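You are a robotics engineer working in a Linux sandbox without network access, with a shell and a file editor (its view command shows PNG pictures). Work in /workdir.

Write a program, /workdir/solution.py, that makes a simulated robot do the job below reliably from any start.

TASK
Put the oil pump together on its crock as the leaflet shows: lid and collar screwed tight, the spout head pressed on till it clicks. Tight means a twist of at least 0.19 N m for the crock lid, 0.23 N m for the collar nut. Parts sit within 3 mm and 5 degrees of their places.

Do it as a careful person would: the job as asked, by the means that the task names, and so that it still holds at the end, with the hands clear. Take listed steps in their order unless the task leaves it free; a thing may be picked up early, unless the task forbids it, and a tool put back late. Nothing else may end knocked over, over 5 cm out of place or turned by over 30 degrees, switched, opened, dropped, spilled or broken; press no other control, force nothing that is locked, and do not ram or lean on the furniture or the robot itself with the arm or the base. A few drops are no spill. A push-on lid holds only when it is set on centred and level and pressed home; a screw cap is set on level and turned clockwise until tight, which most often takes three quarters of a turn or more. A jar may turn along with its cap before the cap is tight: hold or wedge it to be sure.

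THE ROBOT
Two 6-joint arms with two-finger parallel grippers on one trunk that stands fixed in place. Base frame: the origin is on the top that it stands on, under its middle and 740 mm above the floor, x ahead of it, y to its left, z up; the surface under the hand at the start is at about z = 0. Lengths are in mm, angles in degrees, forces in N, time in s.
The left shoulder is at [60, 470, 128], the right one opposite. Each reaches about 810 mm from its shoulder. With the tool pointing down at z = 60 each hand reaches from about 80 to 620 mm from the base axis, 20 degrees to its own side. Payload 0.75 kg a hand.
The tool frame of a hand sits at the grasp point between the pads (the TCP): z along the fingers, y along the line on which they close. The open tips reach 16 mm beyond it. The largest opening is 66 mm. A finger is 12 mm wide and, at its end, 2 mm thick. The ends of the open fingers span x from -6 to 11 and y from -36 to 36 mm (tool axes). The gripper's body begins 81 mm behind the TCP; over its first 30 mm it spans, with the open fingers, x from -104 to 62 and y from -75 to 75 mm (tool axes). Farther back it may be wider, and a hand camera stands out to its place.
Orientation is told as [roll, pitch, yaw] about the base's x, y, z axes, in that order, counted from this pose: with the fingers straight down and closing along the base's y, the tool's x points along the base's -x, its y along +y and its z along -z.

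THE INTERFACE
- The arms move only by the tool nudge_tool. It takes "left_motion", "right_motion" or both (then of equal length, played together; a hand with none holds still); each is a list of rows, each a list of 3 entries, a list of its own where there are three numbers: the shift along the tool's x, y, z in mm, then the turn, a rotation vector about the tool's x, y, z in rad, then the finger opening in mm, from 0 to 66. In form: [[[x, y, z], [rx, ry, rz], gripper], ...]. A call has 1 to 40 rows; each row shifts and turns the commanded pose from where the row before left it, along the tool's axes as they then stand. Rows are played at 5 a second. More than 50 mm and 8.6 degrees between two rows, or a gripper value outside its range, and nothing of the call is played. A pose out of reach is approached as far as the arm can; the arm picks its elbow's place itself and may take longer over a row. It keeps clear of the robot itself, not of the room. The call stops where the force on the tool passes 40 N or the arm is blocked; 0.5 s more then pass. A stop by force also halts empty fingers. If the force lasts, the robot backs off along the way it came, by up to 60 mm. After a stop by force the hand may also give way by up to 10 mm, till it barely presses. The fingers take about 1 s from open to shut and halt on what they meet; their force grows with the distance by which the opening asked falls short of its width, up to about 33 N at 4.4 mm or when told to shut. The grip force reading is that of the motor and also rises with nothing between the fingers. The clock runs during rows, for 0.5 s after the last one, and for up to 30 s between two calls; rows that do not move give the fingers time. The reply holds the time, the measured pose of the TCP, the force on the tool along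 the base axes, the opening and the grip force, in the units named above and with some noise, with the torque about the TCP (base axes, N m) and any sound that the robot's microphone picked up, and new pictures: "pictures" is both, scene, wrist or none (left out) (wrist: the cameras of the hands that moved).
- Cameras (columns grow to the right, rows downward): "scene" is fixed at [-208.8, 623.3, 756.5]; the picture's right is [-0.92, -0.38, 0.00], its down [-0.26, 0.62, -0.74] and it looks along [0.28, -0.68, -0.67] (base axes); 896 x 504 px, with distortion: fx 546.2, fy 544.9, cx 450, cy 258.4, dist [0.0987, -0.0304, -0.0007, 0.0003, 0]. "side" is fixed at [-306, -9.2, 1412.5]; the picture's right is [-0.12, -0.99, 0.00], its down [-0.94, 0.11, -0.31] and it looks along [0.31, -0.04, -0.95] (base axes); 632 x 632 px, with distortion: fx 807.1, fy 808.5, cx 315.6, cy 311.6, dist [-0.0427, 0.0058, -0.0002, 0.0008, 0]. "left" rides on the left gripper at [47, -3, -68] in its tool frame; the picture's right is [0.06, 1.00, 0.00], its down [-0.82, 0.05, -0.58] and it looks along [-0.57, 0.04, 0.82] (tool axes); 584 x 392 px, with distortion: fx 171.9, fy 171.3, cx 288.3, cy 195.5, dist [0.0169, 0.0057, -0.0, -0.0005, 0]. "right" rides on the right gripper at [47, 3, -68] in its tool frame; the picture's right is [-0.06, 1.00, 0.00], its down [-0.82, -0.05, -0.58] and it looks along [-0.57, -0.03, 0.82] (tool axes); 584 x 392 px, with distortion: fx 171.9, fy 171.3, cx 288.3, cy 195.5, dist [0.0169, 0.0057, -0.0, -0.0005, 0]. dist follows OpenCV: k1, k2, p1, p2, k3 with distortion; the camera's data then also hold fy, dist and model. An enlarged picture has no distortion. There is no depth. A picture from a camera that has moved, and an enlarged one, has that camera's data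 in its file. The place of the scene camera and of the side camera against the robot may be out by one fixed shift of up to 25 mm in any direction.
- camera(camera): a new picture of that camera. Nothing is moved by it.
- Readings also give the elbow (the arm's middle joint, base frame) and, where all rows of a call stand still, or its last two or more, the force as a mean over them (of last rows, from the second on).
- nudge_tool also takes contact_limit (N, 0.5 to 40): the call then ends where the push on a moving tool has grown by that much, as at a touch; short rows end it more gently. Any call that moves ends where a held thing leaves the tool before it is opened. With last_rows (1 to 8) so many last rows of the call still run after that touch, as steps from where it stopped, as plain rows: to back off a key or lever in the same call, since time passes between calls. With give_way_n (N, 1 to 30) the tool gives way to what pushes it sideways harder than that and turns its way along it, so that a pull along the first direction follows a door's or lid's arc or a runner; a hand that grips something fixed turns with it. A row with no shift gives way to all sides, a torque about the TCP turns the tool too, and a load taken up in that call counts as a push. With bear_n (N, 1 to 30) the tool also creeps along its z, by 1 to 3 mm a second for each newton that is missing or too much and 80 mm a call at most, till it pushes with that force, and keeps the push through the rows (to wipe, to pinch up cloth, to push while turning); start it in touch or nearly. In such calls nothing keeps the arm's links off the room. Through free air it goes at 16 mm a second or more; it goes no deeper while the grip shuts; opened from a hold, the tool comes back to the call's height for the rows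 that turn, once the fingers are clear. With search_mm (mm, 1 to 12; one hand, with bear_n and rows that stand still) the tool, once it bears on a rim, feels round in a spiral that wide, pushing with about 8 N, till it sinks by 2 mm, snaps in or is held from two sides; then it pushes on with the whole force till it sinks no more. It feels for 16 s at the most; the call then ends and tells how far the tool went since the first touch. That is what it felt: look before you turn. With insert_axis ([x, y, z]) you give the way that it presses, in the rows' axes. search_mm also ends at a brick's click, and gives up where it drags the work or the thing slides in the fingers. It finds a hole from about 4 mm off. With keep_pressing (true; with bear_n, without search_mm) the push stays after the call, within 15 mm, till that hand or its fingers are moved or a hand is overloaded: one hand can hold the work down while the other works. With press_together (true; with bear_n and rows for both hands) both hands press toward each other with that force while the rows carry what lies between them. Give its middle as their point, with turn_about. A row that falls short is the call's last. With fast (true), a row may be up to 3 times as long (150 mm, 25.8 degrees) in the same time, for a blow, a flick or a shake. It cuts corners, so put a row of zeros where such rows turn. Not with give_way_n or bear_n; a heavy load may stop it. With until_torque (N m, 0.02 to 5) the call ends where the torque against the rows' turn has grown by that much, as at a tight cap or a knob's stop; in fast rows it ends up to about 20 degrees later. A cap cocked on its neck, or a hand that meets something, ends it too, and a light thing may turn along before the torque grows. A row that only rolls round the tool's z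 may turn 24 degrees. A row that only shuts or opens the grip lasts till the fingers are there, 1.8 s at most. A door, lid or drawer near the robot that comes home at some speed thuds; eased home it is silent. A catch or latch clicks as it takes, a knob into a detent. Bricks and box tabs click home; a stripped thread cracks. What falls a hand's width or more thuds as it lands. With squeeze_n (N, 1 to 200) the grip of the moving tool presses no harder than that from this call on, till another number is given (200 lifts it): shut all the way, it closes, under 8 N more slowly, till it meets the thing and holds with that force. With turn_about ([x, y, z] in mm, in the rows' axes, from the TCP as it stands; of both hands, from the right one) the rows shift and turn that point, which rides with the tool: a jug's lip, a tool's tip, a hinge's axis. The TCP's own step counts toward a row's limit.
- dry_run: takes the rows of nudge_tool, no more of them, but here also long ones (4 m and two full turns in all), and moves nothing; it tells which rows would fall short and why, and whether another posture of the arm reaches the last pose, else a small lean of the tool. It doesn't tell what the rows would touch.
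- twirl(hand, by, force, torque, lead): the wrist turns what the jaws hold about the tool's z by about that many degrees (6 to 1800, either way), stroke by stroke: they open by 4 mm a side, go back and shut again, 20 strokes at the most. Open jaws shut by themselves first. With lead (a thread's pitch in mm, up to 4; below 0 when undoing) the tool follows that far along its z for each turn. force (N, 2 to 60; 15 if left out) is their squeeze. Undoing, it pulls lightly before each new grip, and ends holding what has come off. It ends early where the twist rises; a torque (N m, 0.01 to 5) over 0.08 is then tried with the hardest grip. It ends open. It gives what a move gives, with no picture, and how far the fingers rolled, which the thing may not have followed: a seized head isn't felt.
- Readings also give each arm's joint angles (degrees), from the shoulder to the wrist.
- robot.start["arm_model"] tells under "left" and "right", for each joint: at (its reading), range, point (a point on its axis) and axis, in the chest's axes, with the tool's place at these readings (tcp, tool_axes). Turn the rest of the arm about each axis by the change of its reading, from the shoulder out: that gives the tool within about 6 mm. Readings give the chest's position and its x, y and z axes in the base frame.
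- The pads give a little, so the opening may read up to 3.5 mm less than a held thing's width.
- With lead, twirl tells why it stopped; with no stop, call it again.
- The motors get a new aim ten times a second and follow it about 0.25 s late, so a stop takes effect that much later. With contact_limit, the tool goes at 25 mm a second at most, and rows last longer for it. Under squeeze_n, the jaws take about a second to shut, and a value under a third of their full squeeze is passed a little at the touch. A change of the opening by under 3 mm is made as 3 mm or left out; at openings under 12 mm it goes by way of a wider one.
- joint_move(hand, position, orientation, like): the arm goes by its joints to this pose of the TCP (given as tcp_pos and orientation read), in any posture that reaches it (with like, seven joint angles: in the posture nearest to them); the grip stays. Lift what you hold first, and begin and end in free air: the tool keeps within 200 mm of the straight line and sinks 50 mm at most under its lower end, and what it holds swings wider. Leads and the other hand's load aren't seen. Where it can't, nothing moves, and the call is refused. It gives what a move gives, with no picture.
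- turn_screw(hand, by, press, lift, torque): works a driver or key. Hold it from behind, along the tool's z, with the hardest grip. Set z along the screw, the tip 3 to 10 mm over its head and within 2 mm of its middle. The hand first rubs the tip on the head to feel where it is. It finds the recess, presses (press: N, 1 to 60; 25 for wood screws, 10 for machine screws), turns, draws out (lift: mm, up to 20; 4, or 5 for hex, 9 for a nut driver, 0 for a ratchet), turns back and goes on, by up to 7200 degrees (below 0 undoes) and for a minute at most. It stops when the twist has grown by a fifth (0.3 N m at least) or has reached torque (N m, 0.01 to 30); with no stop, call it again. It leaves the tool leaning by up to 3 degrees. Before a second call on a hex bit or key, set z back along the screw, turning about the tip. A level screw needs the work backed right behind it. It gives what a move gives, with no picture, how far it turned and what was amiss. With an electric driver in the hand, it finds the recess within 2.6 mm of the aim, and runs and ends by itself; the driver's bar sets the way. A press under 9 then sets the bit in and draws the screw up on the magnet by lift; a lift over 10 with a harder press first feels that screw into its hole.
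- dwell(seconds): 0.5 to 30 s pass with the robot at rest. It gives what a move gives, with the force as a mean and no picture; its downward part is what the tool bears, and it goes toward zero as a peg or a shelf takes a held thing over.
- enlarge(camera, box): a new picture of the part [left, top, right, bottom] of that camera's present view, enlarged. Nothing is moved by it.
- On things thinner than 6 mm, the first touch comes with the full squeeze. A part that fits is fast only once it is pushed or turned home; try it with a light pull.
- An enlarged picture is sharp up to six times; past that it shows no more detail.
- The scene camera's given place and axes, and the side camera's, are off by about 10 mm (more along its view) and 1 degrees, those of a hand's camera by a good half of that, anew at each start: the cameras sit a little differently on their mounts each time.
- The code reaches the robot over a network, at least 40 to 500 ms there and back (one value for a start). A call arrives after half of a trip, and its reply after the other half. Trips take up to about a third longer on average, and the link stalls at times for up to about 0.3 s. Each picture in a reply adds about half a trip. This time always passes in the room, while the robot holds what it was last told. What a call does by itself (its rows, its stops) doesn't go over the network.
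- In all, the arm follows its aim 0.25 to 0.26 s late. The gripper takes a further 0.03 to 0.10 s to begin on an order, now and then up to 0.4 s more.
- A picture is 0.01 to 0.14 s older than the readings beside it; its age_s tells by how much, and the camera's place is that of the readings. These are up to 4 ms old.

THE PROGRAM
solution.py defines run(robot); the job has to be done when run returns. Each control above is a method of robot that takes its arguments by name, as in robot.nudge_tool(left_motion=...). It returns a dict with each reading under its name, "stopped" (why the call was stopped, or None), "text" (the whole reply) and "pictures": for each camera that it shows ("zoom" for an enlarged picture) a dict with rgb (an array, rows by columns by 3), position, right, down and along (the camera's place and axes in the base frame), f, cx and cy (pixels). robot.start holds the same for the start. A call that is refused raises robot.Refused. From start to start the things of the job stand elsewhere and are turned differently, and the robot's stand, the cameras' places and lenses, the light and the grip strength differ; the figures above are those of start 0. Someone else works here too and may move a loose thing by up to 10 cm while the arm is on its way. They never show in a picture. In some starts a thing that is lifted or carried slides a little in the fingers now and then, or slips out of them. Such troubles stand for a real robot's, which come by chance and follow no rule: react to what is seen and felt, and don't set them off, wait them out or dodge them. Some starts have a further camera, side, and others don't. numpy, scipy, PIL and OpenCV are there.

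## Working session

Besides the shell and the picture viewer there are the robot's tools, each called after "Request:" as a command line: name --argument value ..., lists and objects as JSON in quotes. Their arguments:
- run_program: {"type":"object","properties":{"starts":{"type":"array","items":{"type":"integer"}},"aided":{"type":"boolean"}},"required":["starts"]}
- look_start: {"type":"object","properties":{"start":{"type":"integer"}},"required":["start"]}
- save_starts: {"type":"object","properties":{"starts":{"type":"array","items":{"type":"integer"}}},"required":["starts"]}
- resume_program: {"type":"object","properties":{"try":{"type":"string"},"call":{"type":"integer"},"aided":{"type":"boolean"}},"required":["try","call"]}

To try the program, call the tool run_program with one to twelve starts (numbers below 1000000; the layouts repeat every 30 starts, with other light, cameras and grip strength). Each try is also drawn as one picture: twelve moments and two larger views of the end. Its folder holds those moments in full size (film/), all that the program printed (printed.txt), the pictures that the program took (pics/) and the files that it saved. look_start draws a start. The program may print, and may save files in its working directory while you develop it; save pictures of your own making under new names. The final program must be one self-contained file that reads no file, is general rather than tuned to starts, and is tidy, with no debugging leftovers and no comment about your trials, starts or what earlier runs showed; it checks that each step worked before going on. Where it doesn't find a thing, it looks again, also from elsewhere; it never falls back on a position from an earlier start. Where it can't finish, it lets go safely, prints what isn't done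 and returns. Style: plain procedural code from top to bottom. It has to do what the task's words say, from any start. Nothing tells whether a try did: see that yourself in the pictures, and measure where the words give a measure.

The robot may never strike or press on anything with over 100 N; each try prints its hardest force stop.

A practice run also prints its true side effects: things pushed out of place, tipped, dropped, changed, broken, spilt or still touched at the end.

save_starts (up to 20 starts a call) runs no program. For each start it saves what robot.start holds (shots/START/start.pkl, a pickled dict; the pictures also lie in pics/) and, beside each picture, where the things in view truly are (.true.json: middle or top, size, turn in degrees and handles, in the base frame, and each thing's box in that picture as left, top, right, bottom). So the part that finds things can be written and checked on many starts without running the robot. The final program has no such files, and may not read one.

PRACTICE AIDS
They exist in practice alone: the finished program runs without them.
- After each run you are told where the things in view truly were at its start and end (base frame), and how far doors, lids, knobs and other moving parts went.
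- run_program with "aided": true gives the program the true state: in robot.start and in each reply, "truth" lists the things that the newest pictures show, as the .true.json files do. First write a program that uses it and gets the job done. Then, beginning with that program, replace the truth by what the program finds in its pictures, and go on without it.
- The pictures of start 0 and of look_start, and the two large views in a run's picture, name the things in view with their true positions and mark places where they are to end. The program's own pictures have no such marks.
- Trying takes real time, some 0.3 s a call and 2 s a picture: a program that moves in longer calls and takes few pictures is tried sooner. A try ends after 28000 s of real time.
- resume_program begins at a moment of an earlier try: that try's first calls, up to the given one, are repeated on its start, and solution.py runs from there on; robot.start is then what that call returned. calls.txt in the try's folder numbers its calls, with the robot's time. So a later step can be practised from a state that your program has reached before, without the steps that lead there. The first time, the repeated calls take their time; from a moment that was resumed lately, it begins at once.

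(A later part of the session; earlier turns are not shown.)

```bash
cd /workdir; cat src/a_geo.py src/b_view.py
```

```text
import re

import cv2
import numpy as np
from scipy.spatial.transform import Rotation

UP = np.array([0.0, 0.0, 1.0])
SIDE = {"left": 1, "right": -1}
OTHER = {"left": "right", "right": "left"}


class Mishap(Exception):
    """A step that did not work."""


# ---------------------------------------------------------------- geometry

def unit(v):
    return np.asarray(v, float) / (np.linalg.norm(v, axis=-1, keepdims=True) + 1e-12)


def angle(a, b):
    return np.degrees(np.arccos(np.clip(unit(a) @ unit(b), -1, 1)))


def heading(degrees):
    return np.array([np.cos(np.radians(degrees)), np.sin(np.radians(degrees)), 0.0])


def bearing(v):
    return np.degrees(np.arctan2(v[1], v[0]))


def wrap(degrees):
    return (degrees + 180) % 360 - 180


def frame(position=(0, 0, 0), rotation=None):
    pose = np.eye(4)
    pose[:3, 3] = position
    if rotation is not None:
        pose[:3, :3] = rotation
    return pose


def turn(vector):
    """The rotation matrix of a rotation vector in degrees."""
    return cv2.Rodrigues(np.radians(np.asarray(vector, float)))[0]


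def turn_of(rotation):
    return np.degrees(Rotation.from_matrix(rotation).as_rotvec())


def turn_onto(a, b):
    """The shortest rotation that takes direction a to direction b."""
    return turn(unit(np.cross(a, b)) * angle(a, b))


def step(six):
    """A pose from a rotation vector and a shift."""
    return frame(six[3:6], turn(six[:3]))


def step_of(pose):
    return np.r_[turn_of(pose[:3, :3]), pose[:3, 3]]


def inverse(pose):
    return frame(-pose[:3, :3].T @ pose[:3, 3], pose[:3, :3].T)


def carry(pose, points):
    return np.asarray(points, float) @ pose[:3, :3].T + pose[:3, 3]


def shifted(pose, shift):
    return frame(shift) @ pose


def pointing(z, x):
    """Axes with the given z, and with x as near to the given one as can be."""
    z = unit(z)
    y = unit(np.cross(z, x))
    return np.c_[np.cross(y, z), y, z]


def tool_down(position, yaw, lean=0.0):
    """A tool pose with the fingers down, turned by yaw; lean tips them toward the camera's side."""
    return frame(position, turn([0, 0, yaw]) @ turn([0, 180 + lean, 0]))


# ---------------------------------------------------------------- arm kinematics

def make_arm(start, hand):
    """The state of one arm: its geometry, its calibration and what it was last told."""
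    model = start["arm_model"][hand]
    points = np.array(model["point"], float)
    upper, fore = points[3] - points[1], points[5] - points[3]
    picture = start["pictures"][hand]
    arm = {"name": hand, "side": SIDE[hand], "grip": 66.0, "load": None, "cast": np.zeros(3, np.float32),
           "shoulder": points[1] + start["chest position"],
           "links": np.linalg.norm([upper, fore, model["tcp"] - points[5]], axis=1),
           "crook": angle(upper, UP) * np.sign(upper[:2] @ fore[:2]) - model["at"][1],
           "limits": np.array(model["range"], float)[[0, 1, 3, 4, 5, 6]],
           "lag": np.zeros(6), "offsets": np.zeros(6), "mount_error": np.zeros(6), "bias": np.zeros(3)}
    arm["lens"] = {"focal": picture["f"], "centre": np.array([picture["cx"], picture["cy"]]), "dist": None,
                   "size": np.array(picture["rgb"].shape[1::-1])}
    note_readings(arm, start)
    camera = camera_pose(picture)
    arm["mount"] = frame([47.2, -2.85 * SIDE[hand], -68.1], arm["read"][:3, :3].T @ camera[:3, :3])
    arm["bias"] = arm["read"][:3, 3] - (camera @ inverse(arm["mount"]))[:3, 3]
    note_readings(arm, start)
    return arm


def note_readings(arm, reply):
    hand = arm["name"]
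    rotation = Rotation.from_euler("xyz", reply[hand + "_orientation"], degrees=True).as_matrix()
    arm["read"] = frame(reply[hand + "_tcp_pos"] - arm["bias"], rotation @ turn([0, 180, 0]))
    arm["joints"] = joints_for(arm, arm["read"], np.array(reply[hand + "_joint angles"])[[0, 1, 3, 4, 5, 6]])
    arm["width"] = reply[hand + "_gripper_width"]
    arm["force"] = np.array(reply[hand + "_force"], float)


def arm_points(arm, joints):
    """The elbow, the wrist and the tool's pose at these joint angles."""
    mirror = -arm["side"]
    upper, fore, hand = arm["links"]
    base = turn([0, 0, mirror * joints[0]])
    forearm = base @ turn([0, joints[1] + joints[2], 0])
    elbow = arm["shoulder"] + upper * (base @ turn([0, joints[1] + arm["crook"], 0]))[:, 2]
    wrist = elbow + fore * forearm[:, 2]
    tool = forearm @ turn([0, 0, mirror * joints[3]]) @ turn([0, joints[4], 0]) @ turn([0, 0, mirror * joints[5]])
    return elbow, wrist, frame(wrist + hand * tool[:, 2], tool)


def joints_for(arm, pose, near=None):
    """The joint angles for a tool pose, with the wrist bent down unless near says otherwise."""
    mirror = -arm["side"]
    upper, fore, hand = arm["links"]
    wrist = pose[:3, 3] - hand * pose[:3, 2] - arm["shoulder"]
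    reach = np.linalg.norm(wrist)
    corner = np.degrees(np.arccos(np.clip([(upper ** 2 + reach ** 2 - fore ** 2) / (2 * upper * reach),
                                           (reach ** 2 - upper ** 2 - fore ** 2) / (2 * upper * fore)], -1, 1)))
    lift = angle(wrist, UP) - corner[0] - arm["crook"]
    bend = corner[1] + arm["crook"]
    rest = (turn([0, 0, bearing(wrist)]) @ turn([0, lift + bend, 0])).T @ pose[:3, :3]
    joints = np.array([mirror * bearing(wrist), lift, bend, mirror * bearing(rest[:, 2]), angle(rest[:, 2], UP),
                       mirror * bearing([-rest[2, 0], rest[2, 1]])])
    if near is not None and abs(wrap(joints[3] - near[3])) > 90:
        joints[3:] = wrap(joints[3] + 180), -joints[4], wrap(joints[5] + 180)
    return joints


def true_tool(arm, joints=None):
    """Where the tool truly is at these readings of the joints."""
    return arm_points(arm, (arm["joints"] if joints is None else joints) + arm["offsets"])[2]


# ---------------------------------------------------------------- pictures

def camera_pose(picture):
    return frame(picture["position"], pointing(picture["along"], picture["right"]))


def make_view(picture, arm=None):
    """A picture with its lens and, from a hand's camera, the arm's state when it was taken."""
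    view = {"rgb": picture["rgb"], "given": camera_pose(picture), "maps": {},
            "focal": np.array([picture["f"], picture.get("fy", picture["f"])], float),
            "centre": np.array([picture["cx"], picture["cy"]], float), "dist": picture.get("dist"),
            "arm": arm, "width": None, "slack": np.zeros(6)}
    if arm is not None:
        view["joints"] = joints_for(arm, view["given"] @ inverse(arm["mount"]), arm["joints"])
        view["width"] = arm["width"]
    return view


def camera_on_tool(arm):
    return arm["mount"] @ step(arm["mount_error"])


def eye_pose(view):
    """The calibrated pose of a view's camera."""
    if view["arm"] is None:
        return view["given"] @ step(view["slack"])
    return true_tool(view["arm"], view["joints"] + view["slack"]) @ camera_on_tool(view["arm"])


def project(view, points):
    """The pixels of points that are given in the camera's frame."""
    xy = points[..., :2] / np.maximum(points[..., 2:], 1.0)
    if view["dist"] is not None:
        k1, k2, p1, p2, k3 = view["dist"]
        x, y = xy[..., 0], xy[..., 1]
        r2 = np.minimum(x * x + y * y, 2.0 if view["arm"] is None else 5.0)
        xy = xy * (1 + r2 * (k1 + r2 * (k2 + r2 * k3)))[..., None] + np.stack(
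            [2 * p1 * x * y + p2 * (r2 + 2 * x * x), p1 * (r2 + 2 * y * y) + 2 * p2 * x * y], -1)
    return xy * view["focal"] + view["centre"]


def blurred(image, blur):
    return cv2.GaussianBlur(image, (0, 0), blur) if blur else image


def ramp(values, low, high):
    return np.clip((values - low) / (high - low), 0, 1).astype(np.float32)


def free_map(view):
    """1 where the picture shows the room, 0 where the hand's own fingers are."""
    free = np.ones(view["rgb"].shape[:2], np.uint8)
    if view["width"] is not None:
        tool = inverse(camera_on_tool(view["arm"]))
        for sign in (-1, 1):
            corners = (FINGER + [0, view["width"] / 2, 0]) * [1, sign, 1]
            pixels = project(dict(view, dist=None), carry(tool, corners))
            cv2.fillConvexPoly(free, cv2.convexHull(np.clip(pixels, -9000, 9000).astype(np.int32)), 0)
    return cv2.erode(free, np.ones((7, 7)), borderValue=0).astype(np.float32)


def log_map(view):
    return np.log(np.arange(15, 271, dtype=np.float32))[view["rgb"]]


def colour_map(view, kind):
    """How much each pixel looks like the given kind of surface, from 0 to 1."""
    red, green, blue = cv2.split(blurred(log_map(view), 0.8) - view["arm"]["cast"])
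    if kind == "green":
        return ramp(green - red, -0.15, 0.3) * ramp(green - blue, -0.05, 0.1)
    if kind == "blue":
        return ramp(blue - red, -0.25, 0.45) * ramp(blue - green, -0.15, 0.05)
    if kind == "red":
        return ramp(red - green, 0.35, 0.7)
    if kind == "grey":
        return ramp(np.abs(red - blue) + np.abs(2 * green - red - blue), 0.32, 0.08)
    return (np.float32(5.6) - np.maximum(np.maximum(red, green), blue)) / 2


def grain_map(view):
    """The direction and the strength of the edge at each pixel, as the three entries of a tensor."""
    dx, dy = (cv2.Sobel(blurred(log_map(view), 0.8), -1, *order) / 8 for order in ((1, 0), (0, 1)))
    tensor = np.stack([dx * dx, dx * dy, dy * dy], -1).sum(2)
    return tensor * (free_map(view) / (tensor[..., 0] + tensor[..., 2] + 0.05 ** 2))[..., None]


def sample(view, kind, pixels, blur=0.0):
    """A map of a picture at these pixels, zero outside it; the last map of each kind is kept, in 16 bits."""
    if view["maps"].get(kind, [None])[0] != blur:
        maker = {"free": free_map, "log": log_map, "grain": grain_map}.get(kind)
        view["maps"][kind] = blur, np.int16(4096 * blurred(maker(view) if maker else colour_map(view, kind), blur))
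    image, count = view["maps"][kind][1], pixels.size // 2
    grid = np.pad(np.float32(np.clip(pixels, -9, 9999)).reshape(-1, 2), ((0, 256 - count % 256), (0, 0)))
    values = cv2.remap(image, grid.reshape(-1, 256, 2), None, cv2.INTER_LINEAR).reshape(len(grid), -1)
    return values[:count].reshape(pixels.shape[:-1] + image.shape[2:]) / np.float32(4096)


# ---------------------------------------------------------------- outlines of the things

def lathe(profile, faint=()):
    """A solid of revolution from its section (radius, height); the circles in faint show no edge."""
    profile = np.array(profile, float)
    inside = np.zeros((int(profile[:, 1].max() * 4) + 9, int(profile[:, 0].max() * 4) + 5), np.uint8)
    cv2.fillPoly(inside, [np.round((profile + [0, 1]) * 64).astype(np.int32)], 1, shift=4)
    inside = cv2.erode(inside, np.ones((3, 3), np.uint8), borderType=cv2.BORDER_REPLICATE) > 0
    drums = [(max(r0, r1), z0, z1) for (r0, z0), (r1, z1) in zip(profile, profile[1:]) if z1 > z0]
    return {"kind": "lathe", "profile": profile, "faint": faint, "inside": inside, "drums": drums, "cue": "log",
            "bounds": profile.max(0), "size": float(np.hypot(2 * profile[:, 0].max(), profile[:, 1].max()))}


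def hidden_by(shape, points, eye):
    """Which points lie behind or in a solid of revolution; all in the solid's frame."""
    way = unit(eye - points)
    nearest = np.maximum(-((points - [0, 0, shape["profile"][:, 1].max() / 2]) * way).sum(1) - shape["size"] / 2, 0)
    distance = nearest[:, None] + np.r_[np.arange(0.8, 6, 0.8), np.arange(6, shape["size"], 2.0)]
    ray = points[:, None] + way[:, None] * distance[..., None]
    rows, columns = shape["inside"].shape
    row = np.clip((ray[..., 2] * 4 + 4.5).astype(int), 0, rows - 1)
    column = np.clip((np.hypot(ray[..., 0], ray[..., 1]) * 4 + 0.5).astype(int), 0, columns - 1)
    return shape["inside"][row, column].any(1)


def lathe_outline(shape, eye, gap):
    """The circles and the flanks of a solid of revolution that can be seen from the eye."""
    profile, points, tangents = shape["profile"], [], []
    for index, (radius, height) in enumerate(profile):
        if radius > 0 and index not in shape["faint"]:
            around = np.linspace(0, 2 * np.pi, max(16, int(2 * np.pi * radius / gap)), endpoint=False)
            points.append(np.c_[radius * np.cos(around), radius * np.sin(around), height + 0 * around])
            tangents.append(np.c_[-np.sin(around), np.cos(around), 0 * around])
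    for (r0, z0), (r1, z1) in zip(profile[:-1], profile[1:]):
        if z1 - z0 < 2:
            continue
        cosine = (r0 + (r1 - r0) / (z1 - z0) * (eye[2] - z0)) / (np.hypot(eye[0], eye[1]) + 1e-6)
        if abs(cosine) < 1:
            count = max(1, int((z1 - z0) / gap * np.hypot(*unit(eye - [0, 0, z0])[:2])))
            for sign in (-1, 1):
                out = heading(bearing(eye) + sign * np.degrees(np.arccos(cosine)))
                along = (r1 - r0) * out + (z1 - z0) * UP
                points.append(r0 * out + z0 * UP + np.outer((np.arange(count) + 0.5) / count, along))
                tangents.append(np.tile(unit(along), (count, 1)))
    points, tangents = np.vstack(points), np.vstack(tangents)
    seen = ~hidden_by(shape, points, eye)
    return points[seen], tangents[seen]


def board_outline(shape, eye, gap):
    """A board's outline against the table, counterclockwise; its edges are rounded."""
    points, tangents = [], []
    for index in range(4):
        out, along = heading(90 * index), heading(90 * index + 90)
        half, length = shape["half"][index % 2] - BOARD_ROUNDING, shape["half"][1 - index % 2] - 6
        height = BOARD_ROUNDING if eye @ out > half else BOARD_TOP - BOARD_ROUNDING
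        middle = half * out + height * UP
        middle = middle + BOARD_ROUNDING * unit(np.cross(along, eye - middle))
        steps = np.arange(-length, length, 2 * gap)
        points.append(middle + np.outer(steps, along))
        tangents.append(np.tile(along, (len(steps), 1)))
    return np.vstack(points), np.vstack(tangents)


def along_lines(lines, gap):
    """Points and directions along straight lines, each given by its two ends."""
    counts = [max(1, int(np.linalg.norm(end - begin) / gap)) for begin, end in lines]
    return (np.vstack([begin + np.outer((np.arange(n) + 0.5) / n, end - begin) for (begin, end), n in zip(lines, counts)]),
            np.vstack([np.tile(unit(end - begin), (n, 1)) for (begin, end), n in zip(lines, counts)]))


def finger_outline(shape, gap):
    """The edges of both fingers that the hand's camera sees against the room, counterclockwise."""
    corners = FINGER + [0, shape["width"] / 2, 0]
    chain = np.array([0.6 * corners[2] + 0.4 * corners[6], corners[2], corners[0], corners[1],
                      0.6 * corners[1] + 0.4 * corners[5]])
    mirrored = chain[::-1] * [1, -1, 1]
    return along_lines(list(zip(chain[:-1], chain[1:])) + list(zip(mirrored[:-1], mirrored[1:])), gap)


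def leaflet_outline(shape, gap):
    """The foot of the leaflet's face and the lower part of its sides."""
    left, right = np.array([[0, shape["half"], 0], [0, -shape["half"], 0.0]])
    return along_lines([(left + 0.4 * shape["rise"], left), (left, right), (right, right + 0.4 * shape["rise"])], gap)


def ball_outline(shape, eye, gap):
    """The rim of a disc that faces the eye."""
    radius, height = shape["disc"]
    axes = pointing(eye - height * UP, [1, 0.1, 0])
    rim = np.array([heading(degrees) for degrees in range(0, 360, 12)])
    return height * UP + radius * rim @ axes.T, np.cross(UP, rim) @ axes.T


def tube_outline(shape, eye, gap):
    """The flanks of the spout's tube."""
    lines = []
    for begin, end in zip(shape["tube"][:-1], shape["tube"][1:]):
        aside = shape["bore"] * unit(np.cross(end - begin, eye - begin))
        lines += [(begin + aside, end + aside), (end - aside, begin - aside)]
    points, tangents = along_lines(lines, gap)
    seen = ~hidden_by(shape, points, eye)
    return points[seen], tangents[seen]


def outline(shape, eye, gap):
    """Points on a thing's visible edges and the edges' directions, in the thing's frame."""
    if shape["kind"] == "board":
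        return board_outline(shape, eye, gap)
    if shape["kind"] == "fingers":
        return finger_outline(shape, gap)
    if shape["kind"] == "leaflet":
        return leaflet_outline(shape, gap)
    if shape["kind"] == "ball":
        return ball_outline(shape, eye, gap)
    parts = [lathe_outline(shape, eye, gap)] + ([tube_outline(shape, eye, gap)] if "tube" in shape else [])
    return np.vstack([part[0] for part in parts]), np.vstack([part[1] for part in parts])


# ---------------------------------------------------------------- fitting outlines to pictures

def edge_profiles(view, shape, seen_at, reach, hiders=()):
    """The edge strength across a thing's outline, as far as reach (mm) to either side of it.

    The hiders are shapes that may be in front of it, with their poses in its frame."""
    eye = inverse(seen_at)[:3, 3]
    pixel = np.linalg.norm(eye) / view["focal"][0]
    points, tangents = outline(shape, eye, max(1.0, 4 * pixel, reach / 3))
    local = carry(seen_at, points)
    pixels = project(view, local)
    keep = (local[:, 2] > 15) & (sample(view, "free", pixels) > 0.99)
    for other, other_at in hiders:
        keep[keep] = ~hidden_by(other, carry(inverse(other_at), points[keep]), carry(inverse(other_at), eye))
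    if keep.sum() < 6:
        return None
    points, tangents, local, pixels = points[keep], tangents[keep], local[keep], pixels[keep]
    motion = np.stack([project(view, local + 0.1 * axis) - pixels for axis in seen_at[:3, :3].T], 1) * 10
    along = unit(np.einsum("nk,nkj->nj", tangents, motion))
    across = np.c_[-along[:, 1], along[:, 0]]
    pull = np.einsum("nkj,nj->nk", motion, across)
    scale = np.median(np.linalg.norm(pull, axis=1))
    spacing = max(0.5, max(reach * scale, 3.0) / 12)
    offsets = np.arange(-25, 26) * spacing
    blur = 0.8 * 2 ** np.round(np.log2(max(spacing, 1.0)))
    lines = pixels[:, None] + across[:, None] * offsets[:, None]
    values = sum(sample(view, shape["cue"], lines + shift * along[:, None], blur) for shift in (-1.7, 0, 1.7)) / 3
    change = values[:, 2:] - values[:, :-2]
    strength = np.linalg.norm(change, axis=2) if change.ndim == 3 else np.maximum(-0.3 * change, 0)
    strength *= sample(view, "free", lines)[:, 1:-1] > 0.99
    before, peak, after = strength[:, :-2], strength[:, 1:-1], strength[:, 2:]
    is_peak = (peak > before) & (peak >= after) & (before > 0) & (after > 0)
    places = offsets[2:-2] + spacing * 0.5 * (before - after) / np.minimum(before - 2 * peak + after, -1e-9) * is_peak
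    return {"jacobian": np.c_[np.radians(np.cross(points, pull)), pull], "places": places, "pixels": pixels,
            "worth": is_peak * peak ** 2 / (peak ** 2 + 0.035 ** 2), "spread": max(reach * scale, 1.2),
            "noise": max(0.5, 0.15 * scale, 0.2 * reach * scale), "points": points, "across": across}


def nearest_edges(edges, moved, spread):
    """For each outline point, the place and the weight of the edge that suits it best."""
    weights = edges["worth"] * np.exp(-0.5 * ((edges["places"] - moved[:, None]) / spread) ** 2)
    rows, best = np.arange(len(moved)), weights.argmax(1)
    return edges["places"][rows, best], weights[rows, best]


def fit_edges(pairs, place, deviations, reaches, values=None):
    """Finds the values with which the things' outlines lie on the pictures' edges.

    pairs lists (view, shape, hiders), and place(values) gives each shape's pose in its view's
    camera. The values are drawn toward zero by their standard deviations. Returns the values
    and, for each pair, the share of the outline that found an edge and the count of its points."""
    deviations = np.asarray(deviations, float)
    values = np.zeros(len(deviations)) if values is None else values.copy()
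    for reach in reaches:
        poses = place(values)
        back = [inverse(pose) for pose in poses]
        slopes = np.zeros((len(pairs), 6, len(values)))
        for index in range(len(values)):
            moved = np.array(back) @ np.array(place(values + 1e-3 * (np.arange(len(values)) == index)))
            slopes[:, :3, index] = np.degrees(moved[:, [2, 0, 1], [1, 2, 0]]) * 1e3
            slopes[:, 3:, index] = moved[:, :3, 3] * 1e3
        found = [edge_profiles(view, shape, pose, reach * shape.get("closeness", 1), hiders)
                 for (view, shape, hiders), pose in zip(pairs, poses)]
        change, support = np.zeros(len(values)), np.zeros((len(pairs), 2))
        for narrowing in (1.0, 0.85, 0.7, 0.6, 0.5, 0.5):
            matrix, vector = np.diag(deviations ** -2), -values / deviations ** 2
            for index, (edges, slope) in enumerate(zip(found, slopes)):
                if edges is not None:
                    jacobian = edges["jacobian"]
                    places, weights = nearest_edges(edges, jacobian @ (slope @ change), edges["spread"] * narrowing)
                    support[index] = weights.mean(), len(weights)
                    weighted = jacobian.T * weights / edges["noise"] ** 2
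                    matrix += slope.T @ (weighted @ jacobian) @ slope
                    vector += slope.T @ (weighted @ places)
            change = np.linalg.solve(matrix, vector)
        values += change
    place(values)
    return values, support


def share_found(support):
    """The share of all outline points of a fit that found an edge."""
    return support[:, 0] @ support[:, 1] / (support[:, 1].sum() + 5)
```

```bash
cd /workdir; cat src/c_shapes.py src/d_calib.py src/d_find.py
```

```text
# ---------------------------------------------------------------- the things and the gripper

BOARD_TOP, BOARD_ROUNDING = 8.0, 1.5
FINGER = np.array([[8.5, 0, 16], [-1.4, 0, 16], [8.5, 1.56, 16], [-1.4, 1.56, 16],
                   [22.7, 0, -55], [-14, 0, -55], [22.7, 33.1, -55], [-14, 33.1, -55]])
SHAPES = {
    "blue": {"kind": "board", "half": (130, 100), "cue": "blue", "colour": (-0.25, 0.01, 0.24), "holders": []},
    "green": {"kind": "board", "half": (120, 90), "cue": "green", "colour": (-0.15, 0.18, -0.03),
              "holders": [(-50, -40, 16.5, 20), (65, 45, 16.5, 18), (-50, 45, 11, 11.5), (65, -40, 20.5, 30)]},
    "leaflet": {"kind": "leaflet", "half": 210, "rise": np.array([134.0, 0, 265]), "depth": 193, "cue": "log",
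                "bounds": (60, 0)},
    "crock": lathe([(0, 0), (54, 0), (54, 3), (58, 5), (58, 82), (55.2, 89.2), (45.8, 92.8), (46.2, 106), (44.2, 108),
                    (40, 108), (39, 89.5), (50, 80), (50, 10), (0, 10)], (1, 2, 11, 12)),
    "lid": lathe([(47, 0), (51, 0), (51.3, 14.4), (50.9, 17.5), (27.2, 18), (26.9, 33), (20.5, 32.5), (20.6, 44.9),
                  (19.6, 46), (17.4, 46), (17.7, 36), (17, 12), (47, 12)], (0, 11, 12)),
    "collar": lathe([(21, 0), (25.2, 0), (25.2, 22.5), (8.2, 22.5), (6.6, 20.7), (6.6, 18.7), (21, 18)], (6,)),
    "barrel": lathe([(0, 0), (12.6, 0), (15.6, 4), (15.6, 112.5), (20, 112.5), (20, 120), (13.7, 120), (12.4, 116),
                     (12.4, 10), (0, 10)], (8,)),
    "rod": lathe([(0, 0), (12, 0), (12, 14), (6, 14), (6, 92), (4.5, 95), (0, 95)], (1,)),
    "spring": lathe([(9.9, 1), (11.5, 1), (11.5, 51), (9.9, 51)], (0,)),
    "ball": dict(lathe([(0, 0), (6.4, 2.6), (9, 9), (6.4, 15.4), (0, 18)]), kind="ball", cue="grey", disc=(6.5, 12)),
    "spout": dict(lathe([(0, 0), (17.7, 0), (17.7, 13.8), (22, 20), (22, 29), (18, 33), (0, 33)]),
                  tube=np.array([[22, 0, 24], [69.7, 0, 24], [79.4, 0, 9.2]]), bore=4.3),
}
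# At rest, the ball's rim mirrors the table and only the grey disc inside it stands out; in the fingers its rim shows.
SHAPES["held ball"] = dict(SHAPES["ball"], cue="log", disc=(9, 9))

# The parts in the leaflet's order: the height at which each ends up, what it goes into or over, and how far it must
# have gone past the top of that before it is let go, if the fingers can follow so far.
STEPS = {"lid": (94, "crock", 3.5), "barrel": (28, "lid", 25), "ball": (31, "barrel", 25), "spring": (52, "barrel", 25),
         "rod": (104, "barrel", 25), "collar": (131, "rod", 56), "spout": (185, "rod", 2.5)}
TWIST, PITCH = {"lid": 0.19, "collar": 0.23}, {"lid": 4, "collar": 3}
# The least score with which a part counts as seen, loose on the table and on the stack.
SEEN_LOOSE = {"lid": 0.62, "barrel": 0.65, "ball": 0.4, "spring": 0.72, "rod": 0.7, "collar": 0.66, "spout": 0.8}
SEEN_STACKED = {"lid": 0.42, "barrel": 0.35, "rod": 0.47, "collar": 0.55, "spout": 0.48}
SQUEEZE = {"lid": 200, "barrel": 22, "ball": 12, "spring": 20, "rod": 25, "collar": 200, "spout": 200}
ON_BLUE, ON_GREEN = ("spout", "lid", "collar"), ("barrel", "rod", "spring", "ball")
INSIDE = ("ball", "spring")
SPOUT_YAW = 179
HOVER = 7

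# The ways in which a thing may rest: its roll, its pitch, the height of its middle and the yaws worth trying.
ALL_ROUND = range(0, 360, 10)
RESTS = {
    "leaflet": [(0, 0, 0, range(-30, 31, 2))],
    "crock": [(0, 0, 54, [0])],
    "lid": [(0, 0, 23, [0])],
    "lid on the crock": [(0, 0, 117, [0])],
    "collar": [(0, 0, 11, [0]), (0, 90, 25, range(0, 180, 10))],
    "ball": [(0, 0, 9, [0])],
    "barrel": [(0, 0, 60, [0]), (0, 88, 15, ALL_ROUND)],
    "rod": [(0, 0, 47.5, [0]), (0, 94, 9, ALL_ROUND)],
    "spring": [(0, 0, 25.5, [0]), (0, 90, 11.5, range(0, 180, 10))],
    "spout": [(0, 0, 16.5, ALL_ROUND), (80, 0, 20, ALL_ROUND), (-80, 0, 20, ALL_ROUND)],
}


def middle_of(name):
    return frame(SHAPES[name]["bounds"][1] / 2 * UP)


def centre_of(name, pose):
    return (pose @ middle_of(name))[:3, 3]


def top_of(name, pose):
    return carry(pose, SHAPES[name]["bounds"][1] * UP)


def is_lying(pose):
    return pose[2, 2] < 0.8


def end_for_end(name):
    return middle_of(name) @ step([180, 0, 0, 0, 0, 0]) @ inverse(middle_of(name))


def around(name, pose, margin=0):
    """Points that enclose a thing with a margin."""
    radius, height = SHAPES[name]["bounds"]
    ring = np.array([(radius + margin) * heading(degrees) for degrees in range(0, 360, 30)])
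    return carry(pose, np.vstack([ring + z * UP for z in np.linspace(0, height, 5)] + [SHAPES[name].get("tube", ring)]))


def off_drum(points, radius, bottom, top):
    """The distance of points from an upright cylinder; below zero inside it."""
    out = np.hypot(points[..., 0], points[..., 1]) - radius
    over = np.maximum(points[..., 2] - top, bottom - points[..., 2])
    return np.hypot(np.maximum(out, 0), np.maximum(over, 0)) + np.minimum(np.maximum(out, over), 0)


def off_line(points, begin, end):
    share = np.clip((points - begin) @ (end - begin) / np.sum((end - begin) ** 2), 0, 1)
    return np.linalg.norm(points - begin - share[..., None] * (end - begin), axis=-1)


def off_thing(points, name, pose):
    """The distance of points from a thing."""
    shape, local = SHAPES[name], carry(inverse(pose), points)
    x, y, z = np.moveaxis(local, -1, 0)
    if shape["kind"] == "board":
        gaps = [np.maximum(np.maximum(abs(x) - shape["half"][0], abs(y) - shape["half"][1]), z - BOARD_TOP)]
        gaps += [off_drum(local - [hx, hy, 0], radius, 0, top) for hx, hy, radius, top in shape["holders"]]
    elif shape["kind"] == "leaflet":
        front = local @ unit(np.cross(shape["rise"], [0, 1, 0]))
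        gaps = [np.max([front, abs(y) - shape["half"], x - shape["depth"], z - shape["rise"][2]], 0)]
    else:
        gaps = [off_drum(local, *drum) for drum in shape["drums"]]
    if "tube" in shape:
        gaps += [off_line(local, *ends) - shape["bore"] for ends in zip(shape["tube"], shape["tube"][1:])]
    return np.min(gaps, 0)


def off_robot(points, spread=0):
    """The distance of points from the camera mast and the arms' bases, these made wider by spread."""
    gaps = [off_drum(points, 50, 0, 60), off_line(points, np.zeros(3), np.array([-330.0, 0, 1200])) - 30]
    for side in (-1, 1):
        local = points - [60, 470 * side, 0]
        gaps += [off_drum(local, 100 + spread, 0, 42 + spread), off_drum(local, 52 + spread, 0, 120 + spread)]
    return np.min(gaps, 0)


# ---------------------------------------------------------------- calibration

BOARD_OF = {"left": "blue", "right": "green"}


def views_of(views, hand):
    return [view for view in views if view["arm"]["name"] == hand]


def rough_board(views, name):
    """The place on the table where a board's colour fills its rectangle best."""
    xs, ys = np.arange(-200, 600, 5.0), np.arange(-650, 650, 5.0)
    colour = table_map(views, name, xs, ys, BOARD_TOP).real
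    colour = (colour / (np.percentile(colour, 98) + 0.01) - 0.4).astype(np.float32)
    patch = np.stack(np.broadcast_arrays(np.arange(-165, 166, 5)[None], np.arange(-165, 166, 5)[:, None], 0), -1)
    best = (-np.inf, None)
    for yaw in range(-90, 90, 3):
        inside = (np.abs((patch @ turn([0, 0, yaw]))[..., :2]) < SHAPES[name]["half"]).all(-1)
        _, score, _, (column, row) = cv2.minMaxLoc(cv2.filter2D(colour, -1, np.float32(inside / inside.sum())))
        if score > best[0]:
            best = (score, frame([xs[column], ys[row], 0], turn([0, 0, yaw])))
    return best[1]


def finger_view(views):
    """The fingers against a plain ground: the brighter end of what each pixel showed in these views."""
    rgb = np.sort([view["rgb"] for view in views], axis=0)[int(0.7 * len(views))]
    shape = {"kind": "fingers", "cue": "dark", "width": np.mean([view["width"] for view in views])}
    return dict(views[0], rgb=rgb, maps={}, width=None), shape


def calibrate(world, views):
    """Finds each arm's joint offsets, its camera's seat and the boards from the survey's pictures."""
    arms = list(world["arms"].values())
    for arm in arms:
        arm["offsets"] = np.zeros(6)
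    fingers = [finger_view(views_of(views, arm["name"])) for arm in arms]
    for arm, (view, shape) in zip(arms, fingers):
        def place_camera(values):
            arm["mount_error"] = values
            return [inverse(camera_on_tool(arm))]
        fit_edges([(view, shape, ())], place_camera, [0.4] * 3 + [5] * 3, [12, 8, 5, 3, 2, 1, 0.5])
    for view in views:
        view["maps"] = {}
    boards = {name: rough_board(views_of(views, hand), name) for hand, name in BOARD_OF.items()}

    def place(values):
        for arm, part in zip(arms, values[6:30].reshape(2, 12)):
            arm["offsets"], arm["mount_error"] = part[:6], part[6:]
        for (name, pose), (yaw, x, y) in zip(boards.items(), values[:6].reshape(2, 3)):
            world["things"][name] = pose @ step([0, 0, yaw, x, y, 0])
        for view, slack in zip(views, values[30:].reshape(-1, 6)):
            view["slack"] = slack
        eyes = [inverse(eye_pose(view)) for view in views]
        return [eye @ world["things"][name] for eye in eyes for name in boards] + [inverse(camera_on_tool(arm)) for arm in arms]

    pairs = [(view, SHAPES[name], ()) for view in views for name in boards]
    pairs += [(view, dict(shape, closeness=0.1), ()) for view, shape in fingers]
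    deviations = np.r_[[5, 30, 30] * 2, [0.5, 0.7, 0.7, 2.5, 1.5, 2.5, 0.5, 0.5, 0.5, 5, 5, 5] * 2]
    values = np.r_[np.zeros(6), np.ravel([(np.zeros(6), arm["mount_error"]) for arm in arms])]
    values, _ = fit_edges(pairs, place, deviations, [35, 28, 20, 12, 8, 5, 3, 2], values)
    deviations = np.r_[deviations, [0.1, 0.1, 0.1, 0.2, 0.2, 0.2] * len(views)]
    _, support = fit_edges(pairs, place, deviations, [2, 1.5, 1, 0.7], np.r_[values, np.zeros(6 * len(views))])
    if share_found(support[:-2]) < 0.35:
        raise Mishap("the boards are not seen well enough to calibrate the arms")


def balance_colours(world, views):
    """Finds the colour cast of each hand's camera from the board on its side."""
    for hand, name in BOARD_OF.items():
        spots = carry(world["things"][name], [(x, y, BOARD_TOP) for x in range(-90, 91, 30) for y in range(-60, 61, 30)])
        colour = np.median(mean_over(views_of(views, hand), "log", spots), 0)
        world["arms"][hand]["cast"] = np.float32(colour - colour.mean() - SHAPES[name]["colour"])
    for view in views:
        view["maps"] = {}


# ---------------------------------------------------------------- finding things

CELL, STOREY = 2.0, 5.0


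def refit(views, parts, about, deviations, reaches, hiders=()):
    """Fits things, given as (name, pose), to these views as one body; gives its move and the share of edges found.

    The deviations are those of a turn and a shift of the frame about."""
    pairs, seen_at = [], []
    for view in views:
        eye = inverse(eye_pose(view))
        for name, pose in parts:
            others = [(SHAPES[other], inverse(pose) @ at) for other, at in [*parts, *hiders] if other != name]
            pairs.append((view, SHAPES[name], others))
            seen_at.append((eye @ about, inverse(about) @ pose))
    values, support = fit_edges(pairs, lambda values: [eye @ step(values) @ pose for eye, pose in seen_at], deviations, reaches)
    return about @ step(values) @ inverse(about), share_found(support)


def mean_over(views, kind, points):
    """The mean of a layer at these points of the room, over the views that show them."""
    total, count = 0, 0
    for view in views:
        local = carry(inverse(eye_pose(view)), points)
        pixels = project(view, local)
        seen = sample(view, "free", pixels) * (local[..., 2] > 20)
        if kind == "grain":
            uu, uv, vv = np.moveaxis(sample(view, kind, pixels, 1.3), -1, 0)
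            du, dv = (np.gradient(pixels[..., k], axis=1) + 1j * np.gradient(pixels[..., k], axis=0) for k in (0, 1))
            size = uu * abs(du) ** 2 + 2 * uv * (du * dv.conj()).real + vv * abs(dv) ** 2
            values = (uu * du * du + 2 * uv * du * dv + vv * dv * dv) / (size + 1e-6) * (uu + vv)
        else:
            values = sample(view, kind, pixels)
        total, count = total + seen.T * values.T, count + seen.T
    return (total / (count + (0.7 if kind == "grain" else 0.01))).T


def table_map(views, kind, xs, ys, height):
    """A map from above at this height. In that of the grain, an edge is a complex number of twice its angle."""
    return mean_over(views, kind, np.stack(np.broadcast_arrays(xs[None], ys[:, None], height), -1)).astype(np.complex64)


def pattern(name, pose):
    """What a thing shows from above, as points with weights: its edges, and its colour against the ground around it."""
    shape = SHAPES[name]
    local, tangents = outline(shape, carry(inverse(pose), pose[:3, 3] + 400 * UP), shape["bounds"][0] / 5)
    points, tangents = carry(pose, local), tangents @ pose[:3, :3].T
    turns = -(tangents[:, 0] - 1j * tangents[:, 1]) ** 2
    if shape["kind"] == "leaflet":
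        outward = np.cross(tangents, np.cross(pose[:3, :3] @ shape["rise"], pose[:3, 1]))
        inner, outer = points - 10 * unit(outward), points + 10 * unit(outward)
    else:
        ways = np.array([heading(degrees) for degrees in range(0, 360, 20)])
        corners = points[(points @ ways.T).argmax(0)] + 7 * ways
        outer = np.vstack([corners + share * (np.roll(corners, 1, 0) - corners) for share in (0, 0.33, 0.67)])
        axis = np.where(np.hypot(local[:, :1], local[:, 1:2]) < shape["bounds"][0] + 1, local * UP, local * [1, 0, 1])
        inner = carry(pose, 0.6 * local + 0.4 * axis)[::3]
    colour = "red" if name == "spout" else "grey"
    return [("grain", points, turns / abs(turns).sum()), (colour, inner, np.full(len(inner), 0.4 / len(inner))),
            (colour, outer, np.full(len(outer), -0.4 / len(outer)))]


def off_others(world, points, name):
    """The distance of points from the robot and from all things but the boards and the named one with what is on it."""
    own = world["stack"] if name in world["stack"] else [name]
    return np.min([off_robot(points)] + [off_thing(points, other, pose) for other, pose in world["things"].items()
                                         if other not in own and SHAPES[other]["kind"] != "board"], 0)


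def candidates(world, views, name, rest, near, reach, maps):
    """The two poses of one way of resting, within reach of a place on the table, that suit the views best."""
    roll, pitch, height, yaws = rest
    poses = [frame((ground + height) * UP, turn([0, 0, yaw]) @ turn([roll, pitch, 0])) @ inverse(middle_of(name))
             for yaw in yaws for ground in ([0] if name in ("leaflet", "crock") else [0, BOARD_TOP])]
    border, size = int((250 if name == "leaflet" else 100) / CELL), int(2 * reach / CELL)
    xs, ys = (near[k] - reach + CELL * np.arange(-border, size + border) for k in (0, 1))
    scores = np.zeros((len(poses), size, size), np.float32)
    for pose, score in zip(poses, scores):
        for kind, points, weights in pattern(name, pose):
            for (x, y, z), weight in zip(np.round(points / [CELL, CELL, STOREY]).astype(int), weights.astype(np.complex64)):
                if (kind, z, border) not in maps:
                    maps[kind, z, border] = table_map(views, kind, xs, ys, z * STOREY)
                score += (weight * maps[kind, z, border][border + y:, border + x:][:size, :size]).real
    places = np.stack(np.broadcast_arrays(xs[None, border:-border], ys[border:-border, None], 0), -1)
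    best = scores.max(0) - (off_others(world, places + height * UP, name) < 5) - remoteness(places, near)
    for _ in range(2):
        column, line = cv2.minMaxLoc(best)[3]
        cv2.circle(best, (column, line), 9, -9, -1)
        yield shifted(poses[scores[:, line, column].argmax()], places[line, column])


def remoteness(points, near):
    """What counts against a find that lies far from where the thing was looked for."""
    return np.maximum(np.linalg.norm((points - near)[..., :2], axis=-1) - 150, 0) / 1000


def ground_under(world, point):
    """The height of what a thing stands on at this place."""
    on_board = min(off_thing(np.r_[point[:2], 0], name, world["things"][name]) for name in BOARD_OF.values()) < 4.5
    return BOARD_TOP if on_board else 0.0


def misplaced(world, name, pose):
    """What counts against a find that floats, or that reaches into the table or a board."""
    points = carry(pose, [radius * heading(degrees) + height * UP
                          for radius, height in SHAPES[name].get("profile", [(0, 0)]) for degrees in range(0, 360, 20)])
    return abs(np.min([points[:, 2]] + [off_thing(points, board, world["things"][board]) for board in BOARD_OF.values()])) / 100


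def fit_coil(world, view, pose):
    """Fits a lying spring by the close-set glints of its turns, as its flanks only mirror the table.

    The picture is laid on a plane a little above its axis, since the side nearer the camera looms larger."""
    near, steps, radius = centre_of("spring", pose), np.arange(-60, 60.1, 0.5), SHAPES["spring"]["bounds"][0]
    height = ground_under(world, near) + radius + 3
    grid = np.stack(np.broadcast_arrays(near[0] + steps[None], near[1] + steps[:, None], height), -1)
    coil = mean_over([view], "log", grid)[..., 2].astype(np.float32)
    for operation, size in ((cv2.MORPH_TOPHAT, 7), (cv2.MORPH_CLOSE, 11), (cv2.MORPH_OPEN, 15)):
        coil = cv2.morphologyEx(coil, operation, cv2.getStructuringElement(cv2.MORPH_ELLIPSE, (size, size)))
    coil = ramp(coil, 0.1, 0.3)
    weights = 1e-9 + coil * (np.linalg.norm(grid - grid.reshape(-1, 3)[blurred(coil, 20).argmax()], axis=-1) < 42)
    centre = np.average(grid.reshape(-1, 3), 0, weights.ravel())
    axis = np.linalg.eigh(np.cov(grid.reshape(-1, 3).T, aweights=weights.ravel()))[1][:, -1]
    yaw = bearing(axis) + 180 * (axis @ pose[:3, 2] < 0)
    beyond = (np.abs(((grid - centre) @ turn([0, 0, yaw]))[..., :2]) - [26, 8]).max(-1)
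    stations = np.linspace(-19, 19, 11)
    grounds = np.array([ground_under(world, centre + station * heading(yaw)) for station in stations])
    level, slope = min(((grounds - slope * stations).max() + abs(slope), slope) for slope in np.linspace(-0.3, 0.3, 13))
    pose = frame(np.r_[centre[:2], level + radius], pointing(heading(yaw) + slope * UP, UP))
    return 0.12 + coil[beyond < 0].mean() - coil[abs(beyond - 5) < 5].mean(), pose @ inverse(middle_of("spring"))


def fit_resting(world, views, name, pose, reaches):
    """Fits a thing that rests somewhere; gives a score and its pose. One that can only be level is held to the ground."""
    if name == "leaflet":
        deviations = [0.01, 0.01, 3, 8, 8, 1]
    elif name == "spring" and is_lying(pose):
        deviations, centre = [0.01, 0.01, 4, 5, 5, 0.1], centre_of(name, pose)
        centre[2] = ground_under(world, centre) + SHAPES[name]["bounds"][0]
        pose = frame(centre, pointing(pose[:3, 2] * [1, 1, 0], UP)) @ inverse(middle_of(name))
    elif name in ("lid", "collar", "spout") or is_lying(pose):
        deviations = [4, 4, 4, 5, 5, 2]
    else:
        deviations = [0.01, 0.01, 0.01, 5, 5, 0.1]
        pose = frame(np.r_[pose[:2, 3], 0 if name == "crock" else ground_under(world, pose[:3, 3])])
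    change, support = refit(views, [(name, pose)], frame(centre_of(name, pose)), deviations, reaches)
    pose = change @ pose
    contrast = sum(mean_over(views, kind, points) @ weights for kind, points, weights in pattern(name, pose)[1:])
    return support + contrast, pose


def search(world, views, name, near, reach, maps):
    """The poses that a thing may have within reach of a place on the table, the likeliest first."""
    rests = RESTS["lid on the crock" if name == "lid" and name in world["stack"] else name]
    found = [fit_resting(world, views, name, pose, [8, 6, 6, 4, 4, 3, 2, 1.5])
             for rest in rests for pose in candidates(world, views, name, rest, near, reach, maps)]
    found.sort(key=lambda entry: remoteness(entry[1][:3, 3], near) + misplaced(world, name, entry[1]) - entry[0])
    return [pose for _, pose in found]
```

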